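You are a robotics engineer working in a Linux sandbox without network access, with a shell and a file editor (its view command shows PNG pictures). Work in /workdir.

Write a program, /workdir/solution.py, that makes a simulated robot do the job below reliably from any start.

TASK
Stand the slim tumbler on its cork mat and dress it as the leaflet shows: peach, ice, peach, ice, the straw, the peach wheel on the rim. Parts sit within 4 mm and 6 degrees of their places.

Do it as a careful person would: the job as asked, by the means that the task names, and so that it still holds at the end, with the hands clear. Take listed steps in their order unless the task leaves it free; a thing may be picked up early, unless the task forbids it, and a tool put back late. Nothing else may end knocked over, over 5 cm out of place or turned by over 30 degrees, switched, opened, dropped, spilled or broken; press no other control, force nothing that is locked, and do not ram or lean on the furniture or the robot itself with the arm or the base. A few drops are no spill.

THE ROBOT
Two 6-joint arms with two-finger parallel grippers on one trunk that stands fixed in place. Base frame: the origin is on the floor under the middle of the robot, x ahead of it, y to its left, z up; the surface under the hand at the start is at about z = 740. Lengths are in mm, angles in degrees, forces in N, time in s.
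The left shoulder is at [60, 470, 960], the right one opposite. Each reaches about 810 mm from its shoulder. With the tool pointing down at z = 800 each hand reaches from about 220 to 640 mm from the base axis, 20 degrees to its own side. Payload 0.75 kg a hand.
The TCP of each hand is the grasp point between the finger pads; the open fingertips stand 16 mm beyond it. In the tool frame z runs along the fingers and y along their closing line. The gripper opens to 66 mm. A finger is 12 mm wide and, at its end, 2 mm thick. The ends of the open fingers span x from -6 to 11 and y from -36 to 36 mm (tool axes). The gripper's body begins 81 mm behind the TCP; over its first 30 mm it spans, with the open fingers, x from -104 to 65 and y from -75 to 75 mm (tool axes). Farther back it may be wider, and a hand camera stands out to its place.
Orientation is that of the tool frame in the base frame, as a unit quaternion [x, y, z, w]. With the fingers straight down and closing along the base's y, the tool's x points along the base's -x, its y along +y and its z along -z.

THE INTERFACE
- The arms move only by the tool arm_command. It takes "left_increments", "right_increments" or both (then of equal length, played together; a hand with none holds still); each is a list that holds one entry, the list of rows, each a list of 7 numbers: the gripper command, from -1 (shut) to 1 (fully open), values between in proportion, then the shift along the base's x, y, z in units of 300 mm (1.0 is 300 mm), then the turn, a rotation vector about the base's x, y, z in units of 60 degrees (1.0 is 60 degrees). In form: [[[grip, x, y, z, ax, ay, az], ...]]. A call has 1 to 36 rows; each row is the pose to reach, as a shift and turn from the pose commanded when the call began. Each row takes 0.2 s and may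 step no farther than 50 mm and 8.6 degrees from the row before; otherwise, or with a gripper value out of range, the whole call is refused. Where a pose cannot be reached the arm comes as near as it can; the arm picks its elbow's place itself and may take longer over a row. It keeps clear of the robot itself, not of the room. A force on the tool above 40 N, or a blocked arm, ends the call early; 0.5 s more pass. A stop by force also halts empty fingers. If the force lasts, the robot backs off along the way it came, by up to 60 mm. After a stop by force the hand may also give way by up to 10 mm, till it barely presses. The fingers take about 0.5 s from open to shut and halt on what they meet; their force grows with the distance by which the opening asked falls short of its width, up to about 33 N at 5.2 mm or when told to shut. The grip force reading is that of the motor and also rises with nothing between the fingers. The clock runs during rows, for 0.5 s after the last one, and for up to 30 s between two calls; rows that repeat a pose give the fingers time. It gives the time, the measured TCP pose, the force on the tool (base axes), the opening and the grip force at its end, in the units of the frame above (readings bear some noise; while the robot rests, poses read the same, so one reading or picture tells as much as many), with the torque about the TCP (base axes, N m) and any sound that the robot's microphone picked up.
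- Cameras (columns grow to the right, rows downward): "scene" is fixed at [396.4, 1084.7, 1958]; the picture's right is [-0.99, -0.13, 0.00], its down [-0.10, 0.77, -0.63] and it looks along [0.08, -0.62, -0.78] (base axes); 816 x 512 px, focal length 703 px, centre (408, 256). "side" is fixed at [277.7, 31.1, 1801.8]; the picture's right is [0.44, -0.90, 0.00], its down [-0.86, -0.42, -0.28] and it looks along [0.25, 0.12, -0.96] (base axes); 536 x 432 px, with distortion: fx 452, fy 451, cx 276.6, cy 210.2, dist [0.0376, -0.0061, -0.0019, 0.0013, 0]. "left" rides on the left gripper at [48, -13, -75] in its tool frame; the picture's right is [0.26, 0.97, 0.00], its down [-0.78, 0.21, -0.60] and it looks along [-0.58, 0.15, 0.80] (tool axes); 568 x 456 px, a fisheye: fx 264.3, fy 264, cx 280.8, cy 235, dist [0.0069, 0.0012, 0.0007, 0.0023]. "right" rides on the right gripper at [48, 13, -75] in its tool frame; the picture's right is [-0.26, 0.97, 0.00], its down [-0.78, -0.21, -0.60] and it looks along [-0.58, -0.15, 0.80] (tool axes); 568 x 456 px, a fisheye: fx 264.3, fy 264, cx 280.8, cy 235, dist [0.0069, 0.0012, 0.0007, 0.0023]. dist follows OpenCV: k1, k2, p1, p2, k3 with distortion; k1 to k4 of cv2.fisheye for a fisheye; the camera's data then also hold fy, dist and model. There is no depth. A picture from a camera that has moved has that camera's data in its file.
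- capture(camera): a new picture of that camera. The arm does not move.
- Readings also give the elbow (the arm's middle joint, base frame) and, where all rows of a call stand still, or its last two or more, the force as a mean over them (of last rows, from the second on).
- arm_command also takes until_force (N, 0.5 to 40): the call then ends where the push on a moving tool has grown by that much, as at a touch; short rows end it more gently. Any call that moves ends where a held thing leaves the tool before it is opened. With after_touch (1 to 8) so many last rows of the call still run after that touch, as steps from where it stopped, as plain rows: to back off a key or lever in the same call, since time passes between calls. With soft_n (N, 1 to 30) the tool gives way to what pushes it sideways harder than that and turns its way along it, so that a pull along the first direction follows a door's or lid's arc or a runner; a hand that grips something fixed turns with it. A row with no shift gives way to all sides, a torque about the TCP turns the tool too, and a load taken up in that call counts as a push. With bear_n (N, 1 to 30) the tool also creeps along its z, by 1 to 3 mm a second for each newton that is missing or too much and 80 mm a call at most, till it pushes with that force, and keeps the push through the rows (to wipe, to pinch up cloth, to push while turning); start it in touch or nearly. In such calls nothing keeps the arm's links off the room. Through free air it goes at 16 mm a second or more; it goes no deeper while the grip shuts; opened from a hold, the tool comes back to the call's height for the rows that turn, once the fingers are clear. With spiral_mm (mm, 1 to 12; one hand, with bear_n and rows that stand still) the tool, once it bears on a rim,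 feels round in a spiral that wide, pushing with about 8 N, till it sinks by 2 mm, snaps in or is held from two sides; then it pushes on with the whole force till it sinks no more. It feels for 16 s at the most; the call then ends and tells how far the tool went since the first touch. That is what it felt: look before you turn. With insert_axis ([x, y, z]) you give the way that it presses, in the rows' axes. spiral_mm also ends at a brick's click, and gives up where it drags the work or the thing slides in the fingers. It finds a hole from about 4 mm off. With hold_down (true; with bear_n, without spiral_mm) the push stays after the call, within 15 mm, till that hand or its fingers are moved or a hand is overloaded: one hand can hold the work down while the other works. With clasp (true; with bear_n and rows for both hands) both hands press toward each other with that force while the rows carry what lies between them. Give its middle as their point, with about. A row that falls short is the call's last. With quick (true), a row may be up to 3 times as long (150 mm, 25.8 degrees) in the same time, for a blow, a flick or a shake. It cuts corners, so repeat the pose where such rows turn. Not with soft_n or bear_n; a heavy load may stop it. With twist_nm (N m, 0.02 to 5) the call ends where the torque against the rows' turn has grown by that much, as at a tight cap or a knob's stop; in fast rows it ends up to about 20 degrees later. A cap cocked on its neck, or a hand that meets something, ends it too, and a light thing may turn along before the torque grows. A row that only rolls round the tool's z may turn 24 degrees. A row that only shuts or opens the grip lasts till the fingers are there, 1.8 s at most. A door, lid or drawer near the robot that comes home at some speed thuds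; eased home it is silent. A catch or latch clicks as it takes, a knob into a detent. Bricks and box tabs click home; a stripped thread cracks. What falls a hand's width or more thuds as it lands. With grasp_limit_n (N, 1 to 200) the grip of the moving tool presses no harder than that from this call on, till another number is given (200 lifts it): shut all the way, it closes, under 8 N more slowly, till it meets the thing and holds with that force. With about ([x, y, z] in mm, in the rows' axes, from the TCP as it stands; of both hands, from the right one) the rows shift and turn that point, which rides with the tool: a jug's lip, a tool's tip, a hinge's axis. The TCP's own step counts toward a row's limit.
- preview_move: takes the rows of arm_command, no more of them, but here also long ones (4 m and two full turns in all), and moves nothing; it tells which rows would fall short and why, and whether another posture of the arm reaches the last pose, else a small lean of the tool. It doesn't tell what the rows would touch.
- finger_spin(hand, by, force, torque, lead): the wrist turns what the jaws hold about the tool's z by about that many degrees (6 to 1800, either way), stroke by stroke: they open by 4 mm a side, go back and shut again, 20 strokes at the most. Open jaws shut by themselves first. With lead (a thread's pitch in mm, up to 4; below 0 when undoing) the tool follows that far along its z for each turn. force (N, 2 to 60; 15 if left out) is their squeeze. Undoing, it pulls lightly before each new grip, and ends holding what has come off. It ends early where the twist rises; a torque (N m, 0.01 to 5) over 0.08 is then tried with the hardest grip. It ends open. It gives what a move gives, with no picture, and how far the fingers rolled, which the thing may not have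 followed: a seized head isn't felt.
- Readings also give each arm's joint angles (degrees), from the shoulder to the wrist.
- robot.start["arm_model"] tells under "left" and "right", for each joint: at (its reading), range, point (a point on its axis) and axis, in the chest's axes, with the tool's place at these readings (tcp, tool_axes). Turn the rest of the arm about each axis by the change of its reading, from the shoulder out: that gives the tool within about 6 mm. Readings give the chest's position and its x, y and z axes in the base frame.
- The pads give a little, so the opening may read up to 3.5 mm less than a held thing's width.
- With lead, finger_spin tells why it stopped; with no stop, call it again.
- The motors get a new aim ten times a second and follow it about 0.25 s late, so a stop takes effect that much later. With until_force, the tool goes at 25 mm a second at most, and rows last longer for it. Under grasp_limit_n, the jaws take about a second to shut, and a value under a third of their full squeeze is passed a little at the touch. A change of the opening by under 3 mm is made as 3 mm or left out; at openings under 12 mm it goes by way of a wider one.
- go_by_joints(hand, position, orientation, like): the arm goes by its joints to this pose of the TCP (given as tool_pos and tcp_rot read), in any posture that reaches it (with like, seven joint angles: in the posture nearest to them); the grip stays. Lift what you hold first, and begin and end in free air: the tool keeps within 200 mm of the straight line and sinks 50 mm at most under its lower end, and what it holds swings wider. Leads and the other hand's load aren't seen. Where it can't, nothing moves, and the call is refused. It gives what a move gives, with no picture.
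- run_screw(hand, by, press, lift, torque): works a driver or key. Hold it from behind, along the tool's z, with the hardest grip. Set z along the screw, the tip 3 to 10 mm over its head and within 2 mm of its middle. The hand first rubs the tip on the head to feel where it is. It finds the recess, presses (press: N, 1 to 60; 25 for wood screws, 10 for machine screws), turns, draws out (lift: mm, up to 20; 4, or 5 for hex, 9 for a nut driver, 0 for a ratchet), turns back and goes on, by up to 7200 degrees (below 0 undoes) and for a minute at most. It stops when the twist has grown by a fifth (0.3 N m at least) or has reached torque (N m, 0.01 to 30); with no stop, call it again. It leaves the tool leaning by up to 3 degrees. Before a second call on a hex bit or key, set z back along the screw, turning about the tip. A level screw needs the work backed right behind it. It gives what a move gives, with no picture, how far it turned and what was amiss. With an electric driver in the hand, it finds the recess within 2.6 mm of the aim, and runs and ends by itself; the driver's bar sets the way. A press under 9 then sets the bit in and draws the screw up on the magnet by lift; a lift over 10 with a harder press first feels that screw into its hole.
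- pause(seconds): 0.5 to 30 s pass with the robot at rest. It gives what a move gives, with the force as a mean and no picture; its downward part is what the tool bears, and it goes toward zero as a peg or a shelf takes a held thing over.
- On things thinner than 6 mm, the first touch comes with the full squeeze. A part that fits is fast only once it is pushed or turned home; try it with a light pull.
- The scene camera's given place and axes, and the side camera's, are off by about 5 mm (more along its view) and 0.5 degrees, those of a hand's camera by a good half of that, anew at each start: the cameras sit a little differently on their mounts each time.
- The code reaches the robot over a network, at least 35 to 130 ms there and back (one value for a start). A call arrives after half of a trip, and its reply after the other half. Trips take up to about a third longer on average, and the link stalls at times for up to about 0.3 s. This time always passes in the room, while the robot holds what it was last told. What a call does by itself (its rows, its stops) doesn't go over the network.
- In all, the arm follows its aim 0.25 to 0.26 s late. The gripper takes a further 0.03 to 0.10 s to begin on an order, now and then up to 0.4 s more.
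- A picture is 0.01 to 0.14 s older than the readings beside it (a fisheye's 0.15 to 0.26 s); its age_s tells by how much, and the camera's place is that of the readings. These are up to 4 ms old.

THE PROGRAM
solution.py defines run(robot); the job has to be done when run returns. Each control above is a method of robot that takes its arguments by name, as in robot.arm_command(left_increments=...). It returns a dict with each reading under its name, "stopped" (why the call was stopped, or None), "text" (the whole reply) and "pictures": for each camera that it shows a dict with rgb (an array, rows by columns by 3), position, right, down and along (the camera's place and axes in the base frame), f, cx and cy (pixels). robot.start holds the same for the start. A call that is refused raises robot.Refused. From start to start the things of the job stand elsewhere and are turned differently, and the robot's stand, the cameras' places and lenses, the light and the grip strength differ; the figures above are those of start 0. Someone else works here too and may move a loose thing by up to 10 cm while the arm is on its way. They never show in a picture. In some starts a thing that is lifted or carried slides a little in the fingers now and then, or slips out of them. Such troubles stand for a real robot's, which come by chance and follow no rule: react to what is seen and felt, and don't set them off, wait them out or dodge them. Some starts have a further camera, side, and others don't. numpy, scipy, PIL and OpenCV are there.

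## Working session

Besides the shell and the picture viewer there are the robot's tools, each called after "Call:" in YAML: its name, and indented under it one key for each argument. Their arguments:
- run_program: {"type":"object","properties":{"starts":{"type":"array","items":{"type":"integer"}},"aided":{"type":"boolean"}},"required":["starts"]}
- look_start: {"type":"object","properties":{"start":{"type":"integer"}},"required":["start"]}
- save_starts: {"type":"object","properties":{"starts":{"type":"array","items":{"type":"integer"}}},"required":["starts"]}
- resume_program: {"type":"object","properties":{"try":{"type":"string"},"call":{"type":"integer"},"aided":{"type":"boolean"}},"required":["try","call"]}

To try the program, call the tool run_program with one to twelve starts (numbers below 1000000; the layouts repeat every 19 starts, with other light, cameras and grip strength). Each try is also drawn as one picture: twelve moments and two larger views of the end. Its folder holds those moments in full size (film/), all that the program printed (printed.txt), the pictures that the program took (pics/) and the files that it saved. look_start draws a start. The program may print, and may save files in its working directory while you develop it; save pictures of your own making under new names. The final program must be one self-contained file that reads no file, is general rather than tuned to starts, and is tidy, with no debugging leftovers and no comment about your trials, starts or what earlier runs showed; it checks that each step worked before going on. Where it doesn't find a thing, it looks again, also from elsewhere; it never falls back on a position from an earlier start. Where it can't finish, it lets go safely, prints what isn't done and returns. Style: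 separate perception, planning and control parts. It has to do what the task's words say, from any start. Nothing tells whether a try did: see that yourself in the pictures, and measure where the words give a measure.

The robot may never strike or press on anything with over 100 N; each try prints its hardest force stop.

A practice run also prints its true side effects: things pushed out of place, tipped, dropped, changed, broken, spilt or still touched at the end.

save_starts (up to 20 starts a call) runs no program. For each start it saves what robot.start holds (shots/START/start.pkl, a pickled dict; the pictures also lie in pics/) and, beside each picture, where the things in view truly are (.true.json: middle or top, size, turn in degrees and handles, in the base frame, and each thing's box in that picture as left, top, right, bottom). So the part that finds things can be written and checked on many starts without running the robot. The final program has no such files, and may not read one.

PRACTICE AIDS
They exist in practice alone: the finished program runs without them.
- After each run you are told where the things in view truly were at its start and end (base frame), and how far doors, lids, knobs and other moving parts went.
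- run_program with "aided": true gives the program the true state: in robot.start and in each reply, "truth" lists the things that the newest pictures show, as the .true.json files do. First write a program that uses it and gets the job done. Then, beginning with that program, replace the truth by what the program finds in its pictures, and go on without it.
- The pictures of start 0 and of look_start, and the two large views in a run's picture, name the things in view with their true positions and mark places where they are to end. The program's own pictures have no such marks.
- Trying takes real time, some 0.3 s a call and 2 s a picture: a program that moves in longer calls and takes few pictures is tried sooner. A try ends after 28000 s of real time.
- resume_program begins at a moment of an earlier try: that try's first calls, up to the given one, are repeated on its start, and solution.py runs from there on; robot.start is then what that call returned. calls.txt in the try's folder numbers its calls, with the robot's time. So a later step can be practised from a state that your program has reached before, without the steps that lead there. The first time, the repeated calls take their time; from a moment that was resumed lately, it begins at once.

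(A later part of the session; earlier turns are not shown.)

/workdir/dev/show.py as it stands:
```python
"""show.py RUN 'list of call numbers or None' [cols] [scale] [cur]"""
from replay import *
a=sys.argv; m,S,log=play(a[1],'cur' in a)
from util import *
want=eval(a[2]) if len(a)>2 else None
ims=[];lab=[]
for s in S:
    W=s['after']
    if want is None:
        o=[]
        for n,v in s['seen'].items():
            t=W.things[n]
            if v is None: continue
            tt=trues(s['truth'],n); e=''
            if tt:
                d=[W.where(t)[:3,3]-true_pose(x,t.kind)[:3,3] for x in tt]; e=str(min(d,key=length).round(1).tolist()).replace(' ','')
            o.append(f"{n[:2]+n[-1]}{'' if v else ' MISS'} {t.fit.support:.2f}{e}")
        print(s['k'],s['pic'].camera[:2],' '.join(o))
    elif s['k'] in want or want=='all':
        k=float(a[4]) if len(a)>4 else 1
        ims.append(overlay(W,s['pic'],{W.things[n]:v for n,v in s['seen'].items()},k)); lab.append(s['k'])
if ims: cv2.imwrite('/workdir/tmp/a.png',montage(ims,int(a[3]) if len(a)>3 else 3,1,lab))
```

```bash
cd /workdir/dev && python show.py 61/20 "[553,556,608,566]" 4 0.72 && cp ../tmp/a.png ../tmp/b.png && python show.py 61/28 "[129,152,290,397]" 4 0.72 && python -c "
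import cv2,numpy as np
cv2.imwrite('/workdir/tmp/a.png',np.vstack([cv2.imread('/workdir/tmp/b.png'),cv2.imread('/workdir/tmp/a.png')]))"; python show.py 61/28 None | awk '$1>100 && $1<165' | cut -c1-200
```

```text
106 le pan 1.00[7.5,-1.0,-0.2] ic1 0.91[6.0,-1.7,-0.8]
108 le mat 1.00[5.4,-1.0,0.3] gls 1.00[5.6,-1.6,0.6] pan 1.00[7.5,-1.0,-0.2] std 0.91[5.0,-2.7,-0.5] ic1 0.61[5.3,-1.1,-0.9]
112 le mat 1.00[5.5,-1.0,0.3] gls 1.00[5.6,-1.6,0.6] pan 1.00[7.5,-1.0,-0.2] std 0.98[5.0,-2.7,-0.5] ic1 0.62[5.4,-0.9,-2.2]
115 le mat 1.00[5.3,-0.8,0.4] gls 1.00[5.5,-1.4,0.7] bod 0.98[4.2,-0.2,0.4] pan 1.00[7.5,-0.9,-0.2] std 0.95[4.7,-2.4,-0.5] ic1 0.63[6.3,-1.0,-1.3]
122 le mat 1.00[5.3,-0.8,0.4] gls 1.00[5.5,-1.4,0.7] pan 0.99[7.5,-0.9,-0.2] std 0.97[4.7,-2.4,-0.5] ic1 0.53[6.7,-1.4,-2.1]
129 le gls MISS 0.04[5.5,-0.4,-2.3] pan 0.97[7.5,-0.9,-0.2]
131 le mat 0.88[6.3,-1.8,0.4] bod 1.00[4.2,-0.2,0.3] pan 0.95[7.6,-0.9,-0.2] std 0.93[4.7,-2.5,-0.5] pe2 0.94[4.7,-0.2,1.0] whl 1.00[4.4,-0.1,0.8]
133 le mat 1.00[6.3,-1.8,0.4] gls 0.88[22.2,-7.3,-7.9] bod 1.00[4.2,-0.3,0.3] pan 1.00[7.6,-0.9,-0.2] std 0.89[4.6,-2.5,-0.4] pe2 1.00[4.7,-0.2,1.0] whl 1.00[4.4,-0.0,0.8]
135 le mat 0.95[6.1,-1.5,0.4] gls 0.89[19.4,-5.2,-7.3] pan 1.00[7.3,-0.8,-0.3] std 1.00[4.5,-2.1,-0.5]
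137 le mat 0.96[6.0,-1.4,0.3] gls 0.76[19.3,-5.2,-6.6] pan 1.00[7.3,-0.9,-0.4] std 0.98[4.3,-1.9,-0.5]
146 le mat 0.94[6.0,-1.3,0.3] gls 0.54[19.1,-5.1,-5.6] pan 1.00[7.3,-0.9,-0.5] std 0.98[4.5,-1.6,-0.6]
152 le mat 0.95[6.0,-1.3,0.3] gls MISS 0.68[19.1,-5.1,-5.7] pan 0.85[7.3,-0.8,-0.5] std 1.00[4.5,-1.6,-0.6]
154 le mat 0.82[6.0,-1.3,0.3] bod 1.00[4.2,0.1,-0.0] pan 0.96[7.3,-0.8,-0.5] std 0.89[4.5,-1.6,-0.6] pe2 1.00[4.8,0.2,0.7] whl 1.00[4.6,0.5,0.6]
156 le mat 1.00[5.9,-1.3,0.2] gls 0.83[21.1,-6.4,-7.8] bod 1.00[4.3,0.1,-0.0] pan 1.00[7.3,-0.8,-0.5] std 0.90[4.5,-1.6,-0.6] pe2 1.00[4.8,0.2,0.7] whl 1.00[4.6,0.6,0.6]
158 le mat 0.93[5.8,-1.2,0.2] gls 0.84[19.1,-5.1,-7.4] pan 1.00[7.2,-0.8,-0.6] std 1.00[4.3,-1.5,-0.6]
160 le mat 0.94[5.8,-1.1,0.2] gls 0.68[19.1,-4.9,-6.7] pan 1.00[7.2,-0.8,-0.7] std 0.98[4.3,-1.2,-0.6]
162 le mat 0.93[5.9,-1.1,0.1] gls 0.56[19.0,-4.8,-6.0] pan 1.00[7.2,-0.8,-0.7] std 0.97[4.5,-1.1,-0.7]
164 le mat 0.94[5.9,-1.1,0.1] gls MISS 0.78[19.0,-4.9,-6.0] pan 0.87[7.2,-0.8,-0.7] std 1.00[4.5,-1.1,-0.6]
```

View /workdir/tmp/a.png

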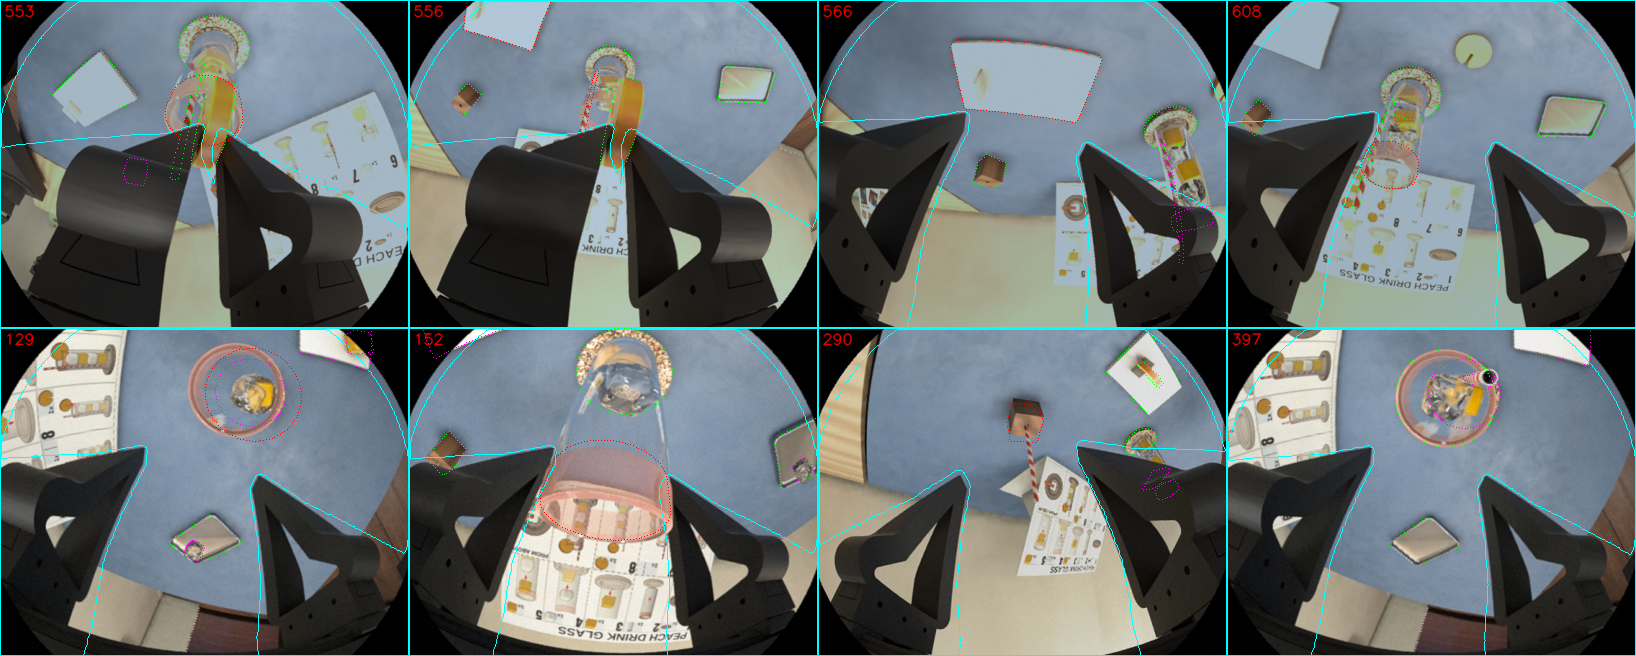

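```bash
cd /workdir && wc -l src/*.py && cat src/p6_job.py
```

```text
  166 src/p1_geometry.py
  639 src/p2_perception.py
  127 src/p3_eyes.py
  197 src/p4_planning.py
  131 src/p5_control.py
  579 src/p6_job.py
 1839 total
# ======================================================================================
# The job: finding, taking and carrying
# ======================================================================================

@dataclass
class Grip:
    """How a thing is taken."""
    opening: float          # of the fingers on their way in
    width: float            # of the thing between them
    depth: float            # how far the thing stands out over the pads
    force: float = None     # to shut the fingers with; none for a pinch


class Worker:
    """The skills that the steps share."""
    HOMES = {PEACH: "board", WHEEL: "board", ICE: "pan", STRAW: "stand"}
    CLOSE_VIEWS = [(140, 25, 0), (110, 30, 30), (110, 30, -30)]     # height, lean, swing
    LOOKOUTS = {"left": [(540, 310), (450, 90), (560, 520), (620, 130), (400, 300), (400, 520)],
                "right": [(520, -110), (420, -200), (420, 0)]}
    PARKING = {"left": (400, 480), "right": (400, -340)}

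    def __init__(self, robot):
        self.robot = robot
        self.world = World(robot.start)
        self.eyes = Eyes(robot, self.world)
        self.arms = {side: Arm(robot, self.world, side) for side in SIDES}
        self.left, self.right = self.arms["left"], self.arms["right"]
        self.things, self.where, self.place = self.world.things, self.world.where, self.world.place
        self.fixed_cameras = [camera for camera in self.world.cameras if camera not in SIDES]
        self.done, self.doubts, self.attempt = set(), {}, 0

    def park(self, arm):
        point = np.array([*self.PARKING[arm.side], 1010.0])
        goal = hand_at(point, arm.plan.outward(point), 15)
        if length(twist_between(arm.tool, goal)) > 30:
            arm.travel(goal)

    def survey(self):
        """Takes stock with the fixed cameras and from over the middle of the table."""
        large = [self.things[name] for name in ("glass", "mat", "board", "pan", "stand")]
        for camera in self.fixed_cameras:
            self.eyes.look(camera, self.world.develop(camera, self.robot.start["pictures"][camera]))
            for thing in large:
                if thing.pose is None:
                    self.eyes.spot(thing)
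        self.park(self.right)
        self.view(self.left, np.array([*self.LOOKOUTS["left"][0], TABLE]), 290)

    def view(self, arm, point, height, lean=15.0, swing=0.0):
        """Looks at a place with a hand's camera, and drops from the world what is plainly not there."""
        arm.travel(arm.plan.view(point * [1, 1, 0] + TABLE * UP, height, lean, swing))
        for thing, seen in self.eyes.look(arm.side).items():
            if seen is False and thing.holder is None and thing.fit.visible > 0.8:
                print("gone", thing.name, round(thing.fit.support, 2))  # dbg
                self.world.lose(thing)

    def find(self, thing):
        """Searches from one viewpoint after another till the thing's place is known."""
        if thing.pose is None and not any(self.search(thing)):
            raise Trouble(f"the {thing.name} is not to be found")

    def search(self, thing):
        arm = self.right if thing.kind in (STAND, STRAW) else self.left
        small, last = thing.kind in self.HOMES, None if thing.last_pose is None else thing.last_pose[:3, 3]
        if small:
            home = self.things[self.HOMES[thing.kind]]
            for height, lean, swing in self.CLOSE_VIEWS:
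                self.find(home)
                self.view(arm, self.place(home), height + 110 * (thing.kind is STRAW), lean, swing)
                if home.pose is not None:
                    self.spot_contents(home)
                yield thing.pose is not None
        elif last is not None:
            yield self.eyes.spot(thing, around(last, 130))
        if last is not None:
            self.view(arm, last, 200 if small else 290)
            yield self.eyes.spot(thing, around(last, 160))
        for point in self.LOOKOUTS[arm.side]:
            for camera in () if small else self.fixed_cameras:
                self.eyes.look(camera)
                yield self.eyes.spot(thing)
            self.view(arm, np.array([*point, TABLE]), 200 if small else 290)
            yield self.eyes.spot(thing)

    def spot_contents(self, home):
        for name in ("wheel", "peach 1", "peach 2", "ice 1", "ice 2", "straw"):
            thing, point = self.things[name], self.place(home)
            if self.HOMES[thing.kind] == home.name and thing.pose is None and thing not in self.done:
                if thing.kind is STRAW:
                    self.eyes.spot_at(thing, pose(point + (STRAW.height - STAND.height) * UP), [3, 3, 0.3, 2, 2, 0])
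                else:
                    self.eyes.spot(thing, around(point, 1.4 * home.kind.radius), self.world.ground(point))

    def miss(self, thing):
        if thing.holder is None:
            self.world.lose(thing)
        raise Trouble(f"the {thing.name} is not where it was")

    def verify(self, thing, seen):
        """Fails if a thing was missing in a picture, unless it has been found at this place since such a doubt."""
        if seen[thing] is False and length(self.place(thing) - self.doubts.get(thing, 0)) > 8:
            self.doubts[thing] = self.place(thing)
            self.miss(thing)

    def confirm(self, arm, thing):
        self.verify(thing, self.eyes.look(arm.side))

    def take(self, arm, thing, choose, grip):
        """Comes in to the hand's pose that choose gives, and shuts the fingers.

        The hand comes down from above, but to the straw along the fingers, which keeps it in sight.
        """
        def backed(distance):
            T = self.where(thing) @ grasp
            return shifted(T, distance * (-T[:3, 2] if thing.kind is STRAW else UP))

        grasp = inverse(self.where(thing)) @ choose()
        arm.opening = FULL_WIDTH
        arm.travel(arm.plan.within_reach(backed(grip.depth + 70)))
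        self.world.loosen(thing.span, [1.5, 1.5, 0, 0, 0, 0])
        self.confirm(arm, thing)
        if not grip.force:
            arm.prime()
        arm.opening = grip.opening
        grasp = inverse(self.where(thing)) @ choose()
        for distance in (grip.depth + 35, grip.depth + 12, 0):
            arm.slide(backed(distance), 14.0)
            if distance < grip.depth + 20:
                arm.settle(backed(distance))
            self.confirm(arm, thing)
        arm.settle(backed(0), across=1.0, down=1.5, angle=1.0)
        held = inverse(arm.tool) @ self.where(thing)
        if grip.force:
            arm.shut(grip.force)
        else:
            arm.pinch(grip.width)
        print("took", thing.name, "off", (held @ grasp)[:3, 3], "width", arm.width)  # dbg
        if not (-5 < arm.width - grip.width < 6 and arm.bears(0.4)):
            arm.open(grip.opening)
            arm.slide(backed(grip.depth + 12), 14.0)
            self.miss(thing)
        self.world.put(thing, centred(held, thing.kind), [0.8, 0.5, 0.8, 0.7, 1.0, 1.0], arm.side)
        arm.held_width = arm.width
        if thing.kind is STRAW:
            self.eyes.stripes = None
            self.check_load(arm)

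    def check_load(self, arm, target=None):
        """Measures how the load lies in the fingers now, and where the thing is that it goes to."""
        thing = self.world.load(arm.side)
        lever = thing.pose[:3, 3] - PAD
        self.world.loosen(thing.span, [0.05 if thing.kind is STRAW else 0.4, 0.1, 0.6, 0.2, 0.7, 0.2], lever)
        seen = self.eyes.look(arm.side)
        if (arm.width < 0.6 * arm.held_width
                or thing.kind in (WHEEL, STRAW) and not (self.eyes.shows_load(thing) and arm.bears(0.25))):
            self.world.lose(thing)
            raise Trouble(f"the {thing.name} has slipped out of the fingers")
        if seen[thing] is False and thing.kind is not ICE:
            self.world.loosen(thing.span, [5, 0.5, 8, 2, 8, 2], lever)
            seen[thing] = self.world.measure(self.eyes.picture, thing)
            print("slid?", thing.name, seen[thing])  # dbg
        self.verify(target, seen)

    def set_down(self, arm):
        """Lowers the load onto a free place of the table and lets go."""
        thing = self.world.load(arm.side)
        height = TABLE + 1 - thing.kind.bulk[:, 2].min()
        points = np.array(list(itertools.product(range(400, 640, 40), range(-200, 640, 40), [height])))
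        options = [(length(point - self.place(thing)) / 20, holding(thing.pose, pose(point), arm.plan.outward(point)))
                   for point in points]
        goal = arm.plan.choose(options, FULL_WIDTH)
        arm.travel(shifted(goal, 20 * UP), level=True)
        arm.reach(goal, 6.0)
        arm.open()
        self.world.lose(thing)
        arm.rise(60)

    def recover(self):
        """Finds out what the hands still hold."""
        for arm in self.arms.values():
            with suppress(Trouble):
                if self.world.load(arm.side) is not None:
                    self.check_load(arm)
            if self.world.load(arm.side) is None and arm.opening < 15:
                arm.open(arm.width + 10)

    def withdraw(self):
        """Empties the hands and takes them clear."""
        for arm in self.arms.values():
            with suppress(Trouble):
                if self.world.load(arm.side) is not None:
                    self.set_down(arm)
                arm.open()
                self.park(arm)


# ======================================================================================
# The job: its steps
# ======================================================================================

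class Job(Worker):
    TRIES = 8
    PIECES = ("peach 1", "ice 1", "peach 2", "ice 2")
    PIECE_GRIPS = {PEACH: Grip(40, PEACH_SIDE, 11, force=3), ICE: Grip(48, ICE_SIDE, 18, force=12)}
    GLASS_GRIP = Grip(FULL_WIDTH, 2 * GLASS_RADIUS, 28, force=25)
    STRAW_GRIP = Grip(40, 2 * STRAW_RADIUS, 12)
    WHEEL_GRIP = Grip(30, WHEEL_THICKNESS, 13)

    def __init__(self, robot):
        super().__init__(robot)
        self.glass, self.mat, self.straw, self.wheel = (self.things[n] for n in ("glass", "mat", "straw", "wheel"))
        self.filled, self.obstacles = 0.0, []

    def seat(self):
        return self.place(self.mat) + (GLASS_HEIGHT - MAT_RECESS) * UP

    def stand_glass(self):
        arm, glass, mat, seat = self.left, self.glass, self.mat, self.seat

        def choose():
            point, heading = self.place(glass) - 28 * UP, arm.plan.outward(seat())
            options = [(abs(lean - 20) / 3 + abs(swing) / 10 + arm.plan.strain(hand_at(seat(), heading, lean)),
                        hand_at(point, arm.plan.outward(point) + swing, lean))
                       for lean in range(10, 50, 5) for swing in (-30, -15, 0, 15, 30)]
            return arm.plan.choose(options, FULL_WIDTH, [glass])

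        def over_seat(height):
            return holding(glass.pose, pose(seat() + height * UP), arm.plan.outward(seat()))

        self.find(mat)
        if glass.holder is None:
            self.find(glass)
            self.take(arm, glass, choose, self.GLASS_GRIP)
            arm.rise(26, 10.0)
        self.check_load(arm)
        arm.travel(over_seat(22), level=True, step=14.0, gap=10.0)
        for height in (14, 9, 9):
            self.check_load(arm, mat)
            self.world.measure_foot(self.eyes.picture)
            arm.reach(over_seat(height), 8.0)
        for height in (3, -2):
            arm.slide(over_seat(height), 3.0)
        foot = placed(self.where(glass), -GLASS_HEIGHT * UP)
        arm.open()
        self.world.put(glass, pose([*foot[:2], seat()[2]]), [2, 2, 1, 0.15, 0.15, 0])
        self.world.loosen(mat.span, [1.5, 1.5, 0, 0, 0, 0])
        for height in (0, 60):
            arm.rise(height, 14.0)
            self.confirm(arm, glass)
            self.world.measure_foot(self.eyes.picture)
        print("glass offset", self.place(glass) - seat())  # dbg
        if self.glass_offset() > 2.2 + 0.25 * self.attempt:
            raise Trouble("the glass is not in the middle of its mat")

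    def find_glass(self):
        """Finds the glass, and stands it back on its mat if it has been moved off."""
        self.find(self.glass)
        if self.world.load("left") is None and self.glass_offset() > 6:
            self.view(self.left, self.place(self.mat), 290)
            if self.glass_offset() > 6:
                self.stand_glass()

    def glass_offset(self):
        self.find(self.mat)
        return length((self.place(self.glass) - self.seat())[:2])

    def left_at_glass(self, thing):
        """Whether the thing was let go of, or last seen, at the glass."""
        T = thing.last_pose if thing.pose is None else thing.pose
        return thing.holder is None and T is not None and length(T[:2, 3] - self.place(self.glass)[:2]) < 70

    def look_into_glass(self, aside=0.0):
        self.left.opening = FULL_WIDTH
        self.left.travel(self.left.plan.view_down(self.place(self.glass) + 120 * UP + aside))
        self.confirm(self.left, self.glass)

    def has_landed(self, piece):
        """Looks for the piece in the glass, and notes how it lies."""
        self.look_into_glass()
        T = self.eyes.spot_in_glass(piece, GLASS_DEPTH - self.filled - 15)
        if T is not None:
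            self.filled += 30.5
            self.obstacles.append((placed(T, piece.kind.shape), 1.5 if piece.kind is ICE else 0.0))
            self.done.add(piece)
        return T is not None

    def add_piece(self, piece):
        arm, glass, grip = self.left, self.glass, self.PIECE_GRIPS[piece.kind]
        raised = grip.width / 2 - grip.depth    # the pads over the piece's middle

        def choose():
            T, over = self.where(piece), self.place(glass) + 50 * UP
            costs = {lean: abs(lean - 18) / 3 + min(arm.plan.strain(hand_at(over, arm.plan.outward(over), lean)), 30)
                     for lean in range(0, 55, 6)}
            options = [(cost + abs(askew) / 2 + abs(bank),
                        hand_at(T[:3, 3] + raised * UP, bearing(T[:3, 0]) + quarter + askew, lean, bank))
                       for (lean, cost), quarter, askew, bank
                       in itertools.product(costs.items(), (0, 90, 180, 270), (0, -12, 12), (0, -9, 9))]
            return arm.plan.choose(options, grip.opening, [piece])

        def over_glass(height):
            return holding(piece.pose, pose(self.place(glass) + height * UP), arm.plan.outward(self.place(glass)))

        self.find_glass()
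        if piece.pose is None and self.left_at_glass(piece) and self.has_landed(piece):
            return
        if piece.holder is None:
            self.find(piece)
            self.take(arm, piece, choose, grip)
            arm.rise(45)
        self.check_load(arm)
        arm.travel(over_glass(52))
        for height in (26, 26, 10, 2.5 - raised):
            self.check_load(arm, glass)
            arm.reach(over_glass(height))
        arm.open(grip.width + 9)
        self.world.lose(piece)
        arm.rise(35, 12.0)
        if not self.has_landed(piece):
            raise Trouble(f"the {piece.name} has not landed in the glass")

    def fetch_straw(self):
        arm, straw = self.right, self.straw

        def choose():
            T = self.where(straw)
            heading = arm.plan.outward(T[:3, 3]) - bearing(T[:3, 0])
            options = [(abs(swing - 30) / 10 + abs(lean - 70) / 5, T @ hand_at(0 * UP, heading + swing, lean))
                       for swing in range(-45, 61, 15) for lean in (60, 70)]
            return arm.plan.choose(options, 40, [straw], rise=110)

        self.park(self.left)
        self.find(straw)
        self.take(arm, straw, choose, self.STRAW_GRIP)
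        for _ in range(3):
            arm.slide(shifted(arm.tool, 24 * self.where(straw)[:3, 2]), 8.0)
            self.check_load(arm)

    def hand_over(self):
        giver, taker, straw = self.right, self.left, self.straw
        meeting = pose((420, 0, 930), turn(25 * direction(190)))
        giver.travel(holding(straw.pose, meeting, 90))
        self.check_load(giver)
        self.world.loosen(straw.span, [6, 6, 6, 1, 1, 1])      # the two arms may disagree

        def choose():
            T = self.where(straw)
            facing = heading_of(inverse(T) @ giver.tool) + 180
            return T @ hand_at((STRAW_LENGTH / 2 - self.STRAW_GRIP.depth) * UP, facing, 29)

        self.take(taker, straw, choose, self.STRAW_GRIP)
        giver.open(30)
        giver.slide(giver.tool @ pose((0, 0, -50)), 14.0)
        giver.opening = FULL_WIDTH
        self.park(giver)

    def sink_straw(self, side):
        """Slides the straw down along the wall till it stops. Returns how deep its tip has got."""
        arm, straw, glass = self.left, self.straw, self.glass
        out = direction(side)

        def upright(depth):
            centre = self.place(glass) + 18 * out + (STRAW_LENGTH / 2 - depth) * UP
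            return holding(straw.pose, pose(centre), arm.plan.outward(centre))

        def depth_of_tip():
            return self.place(glass)[2] - placed(self.where(straw), STRAW_TIP)[2]

        self.check_load(arm)
        arm.travel(upright(-25))
        for depth in (-8, -8, 8):
            self.check_load(arm, glass)
            arm.reach(upright(depth), 7.0)
        entry = shifted(upright(0), 2.5 * out - self.place(glass))
        room = placed(entry, PAD)[2] - 14
        start, slid = straw.pose, 0.0
        for depth in [*np.arange(9, min(GLASS_DEPTH + 4, room), 11.5), min(GLASS_DEPTH + 4, room)]:
            goal = shifted(entry, self.place(glass) - depth * UP)
            goal = swung(goal, placed(goal, PAD), (1.8 + depth / 60) * np.cross(out, UP))
            arm.slide(goal, 6.0, rest=1)
            arm.settle(goal, across=1.5, down=5.0, angle=1.0, tries=2)
            self.check_load(arm)
            before, slid = slid, placed(inverse(start), PAD)[2] - placed(inverse(straw.pose), PAD)[2]
            print("  straw", depth, round(depth_of_tip(), 1), "slid", round(slid, 1), round(straw.fit.support, 2))  # dbg
            if slid - before > 3 or slid > 7:
                break
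        return depth_of_tip()

    def stand_straw(self, side):
        """Stands the held straw upright at the wall on this side, and lets go.

        It can swivel between the pads. So they close along the wall, and lean its tip against it.
        """
        arm, straw, glass = self.left, self.straw, self.glass
        out = direction(side)

        def upright(heading, play, height):
            tip = self.place(glass) + (GLASS_BORE - STRAW_RADIUS - play) * out + (height - GLASS_DEPTH) * UP
            goal = holding(centred(straw.pose, STRAW), pose(tip - STRAW_TIP), heading)
            pads, swivel = placed(goal, PAD), goal[:3, 1]
            goal = swung(goal, pads, 1.5 * np.sign(np.cross(out, UP) @ swivel) * swivel)
            return shifted(goal, max(self.place(glass)[2] + 10 - pads[2], 0) * UP)

        options = [(max(abs(wrapped(heading - side, 180)) - 25, 0) / 5 + abs(swing) / 30, upright(heading, 2, 3), heading)
                   for swing in range(-60, 61, 10) for heading in [heading_of(arm.tool) + swing]]
        lifted, heading = arm.plan.choose(options, 14, [glass], rise=35)
        print("stand", round(side), round(wrapped(heading - side, 180)), round(wrapped(heading - heading_of(arm.tool))))  # dbg
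        arm.slide(lifted, 6.0)
        self.check_load(arm, glass)
        goal = upright(heading, 0.7, -2)
        arm.slide(goal, 3.0)
        arm.settle(goal, across=0.5, down=2.0, angle=0.5)
        self.check_load(arm)
        self.release_straw()

    def release_straw(self):
        arm, straw = self.left, self.straw
        arm.open(14)
        self.world.lose(straw)
        arm.rise(35, 8.0)
        arm.open()

    def straw_in_glass(self):
        """Looks for the straw in the glass from over the far side. A second look from aside shows all its lean."""
        straw = self.straw
        self.world.lose(straw)
        far = bearing(self.place(self.glass) - straw.last_pose[:3, 3])
        self.look_into_glass(20 * direction(far))
        if self.eyes.spot_straw_in_glass(straw):
            self.look_into_glass(20 * direction(far + 100))
            print("lean", round(angle_between(straw.pose[:3, 2], UP), 1), round(straw.fit.support, 2))  # dbg
        return straw.pose is not None

    def straw_lean(self):
        if not self.straw_in_glass():
            raise Trouble("the straw does not show in the glass")
        return angle_between(self.straw.pose[:3, 2], UP)

    def right_straw(self):
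        """Stands the straw up again till it stays so. The tip is moved in turns toward where it fell."""
        arm, straw = self.left, self.straw

        def choose():
            T = self.where(straw)
            heading, top = arm.plan.outward(T[:3, 3]) - bearing(T[:3, 0]), STRAW_LENGTH / 2 - self.STRAW_GRIP.depth
            options = [(abs(swing) / 10, T @ hand_at(top * UP, heading + swing, 29)) for swing in (0, -20, 20)]
            return arm.plan.choose(options, 40, [straw], rise=30)

        for allowed, height in zip((1.5, 1.5, 1.8, 2.5, 3.5, 4.5, 4.5, 5.0), itertools.cycle((30, 60, 0, 90))):
            if self.straw_lean() < allowed:
                arm.wait(20)
                if self.straw_lean() < allowed:
                    return
            side = bearing(placed(straw.pose, STRAW_TIP + height * UP) - self.place(self.glass))
            with suppress(Trouble):
                self.take(arm, straw, choose, self.STRAW_GRIP)
                self.stand_straw(side)
            if arm.opening < 15:
                self.release_straw()

    def add_straw(self):
        arm, straw, glass = self.left, self.straw, self.glass
        self.find_glass()
        if not (self.left_at_glass(straw) and self.straw_in_glass()):
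            if straw.holder is None:
                self.fetch_straw()
            if straw.holder == "right":
                self.hand_over()
            side = straw_gap(self.obstacles, arm.plan.outward(self.place(glass)))
            depth = self.sink_straw(side)
            if depth < GLASS_DEPTH - 20:
                self.obstacles.append((ring(4, -depth) + GLASS_BORE * direction(side), 0.0))
                arm.rise(depth + 20, 10.0)
                raise Trouble("a piece is in the straw's way")
            self.stand_straw(side)
        self.right_straw()
        self.done.add(straw)

    def wheel_is_seated(self):
        T = self.where(self.wheel)
        offset = T[:3, 3] - self.place(self.glass)
        error = length([length(offset[:2]) - RIM_RADIUS, offset[2] - WHEEL_RADIUS + WHEEL_SLIT])
        askew = angle_between(np.cross(offset, UP), T[:3, 1])
        if error < 20: print("wheel seat", round(length(offset[:2]), 1), round(offset[2], 1), round(wrapped(bearing(T[:3, 0]) - bearing(offset), 180), 1), round(min(askew, 180 - askew), 1))  # dbg
        return error < 3.5 and min(askew, 180 - askew) < 5.5

    def add_wheel(self):
        arm, wheel, glass = self.left, self.wheel, self.glass

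        def on_rim(side, height):
            return self.place(glass) + RIM_RADIUS * direction(side) + (WHEEL_RADIUS - WHEEL_SLIT + height) * UP

        def places(held):
            opposite = bearing(self.place(glass) - self.place(self.straw))
            return [(abs(side - opposite) / 6, holding(held, pose(on_rim(side, 0)), side + flip), side, side + flip)
                    for side, flip in itertools.product(opposite + np.arange(-90, 91, 15), (0, 180))]

        def choose():
            T, options = self.where(wheel), []
            for lean in range(0, 50, 5):
                grasp = hand_at(12 * UP, 0, lean)
                cost = abs(lean - 22) / 3 + min(cost + arm.plan.strain(shifted(at, 45 * UP))
                                                for cost, at, *_ in places(inverse(grasp)) if cost < 6)
                options += [(min(cost, 50), T @ hand_at(12 * UP, flip, lean)) for flip in (0, 180)]
            return arm.plan.choose(options, 30, [wheel], rise=40)

        def over_rim(height):
            return holding(wheel.pose, pose(on_rim(side, height)), heading)

        self.find_glass()
        if self.straw.pose is None:
            self.straw_lean()
        if wheel.pose is None and self.left_at_glass(wheel):
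            self.look_into_glass()
            self.eyes.spot_at(wheel, wheel.last_pose, [4, 4, 4, 3, 3, 6])
        if wheel.holder is None:
            self.find(wheel)
            if self.wheel_is_seated():
                return
            self.take(arm, wheel, choose, self.WHEEL_GRIP)
            arm.rise(40, 8.0)
        self.check_load(arm)
        _, side, heading = arm.plan.choose(places(wheel.pose), 22, [glass], rise=45)
        arm.travel(over_rim(45))
        for height in (27, 27, 13, 4):
            self.check_load(arm, glass)
            arm.reach(over_rim(height), 5.0)
            print("  wheel", height, wheel.pose[:3, 3], round(wheel.fit.visible, 2), round(wheel.fit.support, 2))  # dbg
        self.check_load(arm)
        if self.place(wheel)[2] > on_rim(side, 9)[2]:
            arm.rise(25, 8.0)
            raise Trouble("the wheel's slit has not taken the rim")
        arm.reach(over_rim(0), 3.0)
        seated = self.where(wheel)
        arm.open(arm.width + 10)
        self.world.put(wheel, seated, [1.5, 1.5, 1.5, 0.7, 0.7, 2])
        arm.rise(35, 8.0)
        arm.open()
        self.confirm(arm, wheel)
        self.look_into_glass()
        self.confirm(arm, wheel)
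        if not self.wheel_is_seated():
            raise Trouble("the wheel does not sit right on the rim")

    def inspect(self):
        """Tells what has come out of place since its step was done."""
        if self.straw_lean() > 6:
            print("Not done: the straw does not stand upright.")
        if self.glass_offset() > 4:
            print("Not done: the glass is not in the middle of its mat.")

    def complete(self, step):
        self.doubts.clear()
        for self.attempt in range(self.TRIES):
            try:
                step()
                return True
            except Trouble as trouble:
                print(f"Trying again, as {trouble}.")
                self.recover()
        return False

    def steps(self):
        pieces = [(name, partial(self.add_piece, self.things[name])) for name in self.PIECES]
        return [("the survey", self.survey), ("the glass on its mat", self.stand_glass), *pieces,
                ("the straw", self.add_straw), ("the wheel", self.add_wheel), ("the last look", self.inspect)]

    def run(self):
        steps = self.steps()
        for index, (title, step) in enumerate(steps):
            if not self.complete(step):
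                print("Not done:", ", ".join(title for title, _ in steps[index:]))
                break
        self.withdraw()
        self.eyes.look("scene")  # dbg


def run(robot):
    Job(robot).run()
```

```bash
cd /workdir && cat src/p3_eyes.py
```

```text
class Eyes:
    """Takes pictures and keeps the world up to date with them."""
    SURE = 0.42     # the least score of a find

    def __init__(self, robot, world):
        self.robot, self.world = robot, world
        self.picture, self.calibrated = None, set()
        self.last_inside, self.stripes = None, None

    def capture(self, camera):
        data = self.robot.capture(camera=camera)["pictures"][camera]
        self.picture = self.world.develop(camera, data)
        if camera in SIDES and camera not in self.calibrated and self.world.calibrate_mount(self.picture):
            self.calibrated.add(camera)
        return self.picture

    def look(self, camera, picture=None):
        """Measures the known things in a new picture, the large ones first. Returns which of them it shows."""
        self.picture = picture or self.capture(camera)
        things = [thing for thing in self.world.known()
                  if thing.kind is not ICE or length(self.world.place(thing) - self.picture.eye) < 300]
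        seen = defaultdict(lambda: None, self.world.observe(self.picture, things))
        straw = self.world.things["straw"]
        if straw.holder is not None and camera in SIDES and seen[straw] is not False:
            self.track_straw(straw)
        return seen

    def spot(self, thing, area=WORK_AREA, ground=TABLE):
        """Searches the last picture for a thing and, if it is there, takes it into the world."""
        world, picture, kind = self.world, self.picture, thing.kind
        hidden = world.hidden(picture, thing)
        taken = [world.place(other) for other in world.known() if other.kind.channel == kind.channel]
        for score, T in candidates(picture, kind, ground + kind.height, area, hidden):
            if score > self.SURE and all(length(T[:2, 3] - place[:2]) > 20 for place in taken):
                ray = T[:3, 3] - picture.eye
                T = shifted(T, ray * (world.ground(T[:3, 3]) + kind.height - T[2, 3]) / ray[2])
                tilt = 1.5 if kind is ICE else 0.3
                world.put(thing, T, [25, 25, 0.5, tilt, tilt, 8 if kind.period else 0])
                if world.measure(picture, thing, search=False):
                    return True
                thing.pose = None
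        return False

    def spot_at(self, thing, T, spreads):
        """Searches the last picture for a thing near a pose."""
        self.world.put(thing, T, spreads)
        if not self.world.measure(self.picture, thing):
            thing.pose = None
        return thing.pose is not None

    def spot_in_glass(self, piece, depth):
        """Finds the piece that is new in the last picture, which looks down into the glass.

        Returns its pose from the middle of the rim, or None.
        """
        picture, rim, kind = self.picture, self.world.place(self.world.things["glass"]), piece.kind
        marks = ring(GLASS_BORE, -120, 8)
        if kind is ICE:
            earlier, earlier_rim = self.last_inside
            picture.compare(earlier, rim + marks, earlier_rim + marks)
            kind = replace(kind, channel="change", level=35)
        hidden = picture.blind | 1 - picture.region(rim + ring(GLASS_BORE - 1, -18), 0)
        score, T = best_turn(picture, kind, rim - depth * UP, [4, 4, 1.5, 6, 6, 8], hidden)
        print("in glass", piece.name, round(score, 2), T is not None and (T[:3, 3] - rim, round(wrapped(bearing(T[:3, 0]), 90))))  # dbg
        if score < (0.12 if piece.kind is ICE else 0.38):
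            return None
        self.last_inside = picture, rim
        return shifted(T, -rim)

    def spot_straw_in_glass(self, straw):
        """Searches the last picture, which looks down into the glass, for the straw that stands in it."""
        rim, wall = self.world.place(self.world.things["glass"]), GLASS_BORE - STRAW_RADIUS
        ends = [(ring(low, -GLASS_DEPTH, 180), np.roll(ring(high, 0, 180), twist, axis=0))
                for low, high, twist in itertools.product((wall, wall - 3), wall - np.arange(0, 9, 2), range(-45, 46, 2))]
        tips, tops = (rim + np.vstack(points) for points in zip(*ends))
        axes = unit(tops - tips)
        along = STRAW_LENGTH - np.arange(2, 5 * STRIPE_PITCH, 2.0)
        scores = abs(self.picture.stripes(tips, axes, along))
        likely = np.argsort(-scores)[:600]
        tips, axes = tips[likely], axes[likely]
        across = unit(np.cross(axes, self.picture.eye - tips))
        best = np.argmax(sum(abs(self.picture.stripes(tips + k * across, axes, along)) for k in (-2.5, 0, 2.5)))
        T = pose(tips[best] + STRAW_LENGTH / 2 * axes[best], turn_onto(UP, axes[best]))
        print("straw in glass", round(scores.max(), 2), round(angle_between(axes[best], UP), 1), T[:3, 3] - rim)  # dbg
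        if scores.max() < 0.08:
            return False
        self.world.put(straw, T, [1.2, 1.2, 0.3, 0, 0, 0])
        self.world.loosen(straw.span, [0, 0, 0, 1.5, 1.5, 0], T[:3, 3] - tips[best])
        self.world.measure(self.picture, straw, search=False)
        return True

    def shows_load(self, thing):
        """Whether the last picture has the held straw or wheel next to the pads."""
        picture, T = self.picture, self.world.where(thing)
        if thing.kind is STRAW:
            along = placed(inverse(thing.pose), PAD)[2] - 10 - np.arange(STRIPE_PITCH)
            print("load", thing.name, round(abs(picture.stripes(T[:3, 3], T[:3, 2], along)), 2))  # dbg
            return abs(picture.stripes(T[:3, 3], T[:3, 2], along)) > 0.08
        region = picture.region(placed(T, thing.kind.shape), 0) > picture.blind
        return region.any() and picture.shown(thing.kind)[region].mean() > 0.3

    def track_straw(self, straw):
        """Corrects the held straw by its stripes: its lean toward the camera, and its slide in the fingers."""
        world, picture = self.world, self.picture
        tool, T = world.tool(straw.holder), world.where(straw)
        pads = placed(tool, PAD)
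        gripped = placed(inverse(T), pads)[2]
        along = np.arange(STRAW_LENGTH / 2 - 10, 6 - STRAW_LENGTH / 2, -0.5)
        points = placed(T, along[:, None] * UP)
        sunk = world.inside("glass", points)
        clear = (nearest(picture.blind, picture.pixels(points)) == 0) & (abs(along - gripped) > 5) & ~sunk
        if sunk.any():
            off = (placed(T, STRAW_TIP) - world.place(world.things["glass"])) * [1, 1, 0]
            beyond_wall = max(length(off) - (GLASS_BORE - STRAW_RADIUS), 0)
            T = swung(T, pads, np.degrees(beyond_wall / (gripped + STRAW_LENGTH / 2)) * np.cross(UP, unit(off)))
        elif picture.camera == "left" and clear.sum() > 150:
            axis = unit(np.cross(picture.eye - pads, T[:3, 2]))
            T = max((swung(T, pads, angle * axis) for angle in np.arange(-6, 6, 0.1)),
                    key=lambda T: abs(picture.stripes(T[:3, 3], T[:3, 2], along[clear])))
        below = along[clear & (along < gripped)][:76]
        if picture.camera == straw.holder and len(below) > 30:
            stripes = picture.stripes(T[:3, 3], T[:3, 2], below)
            self.stripes = self.stripes or stripes
            likely = 3.5 if sunk.any() else -3.5
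            slid = np.angle(stripes / self.stripes) * STRIPE_PITCH / (2 * np.pi)
            T = T @ pose((likely + wrapped(slid - likely, STRIPE_PITCH)) * UP)
        straw.pose = inverse(tool) @ T
```

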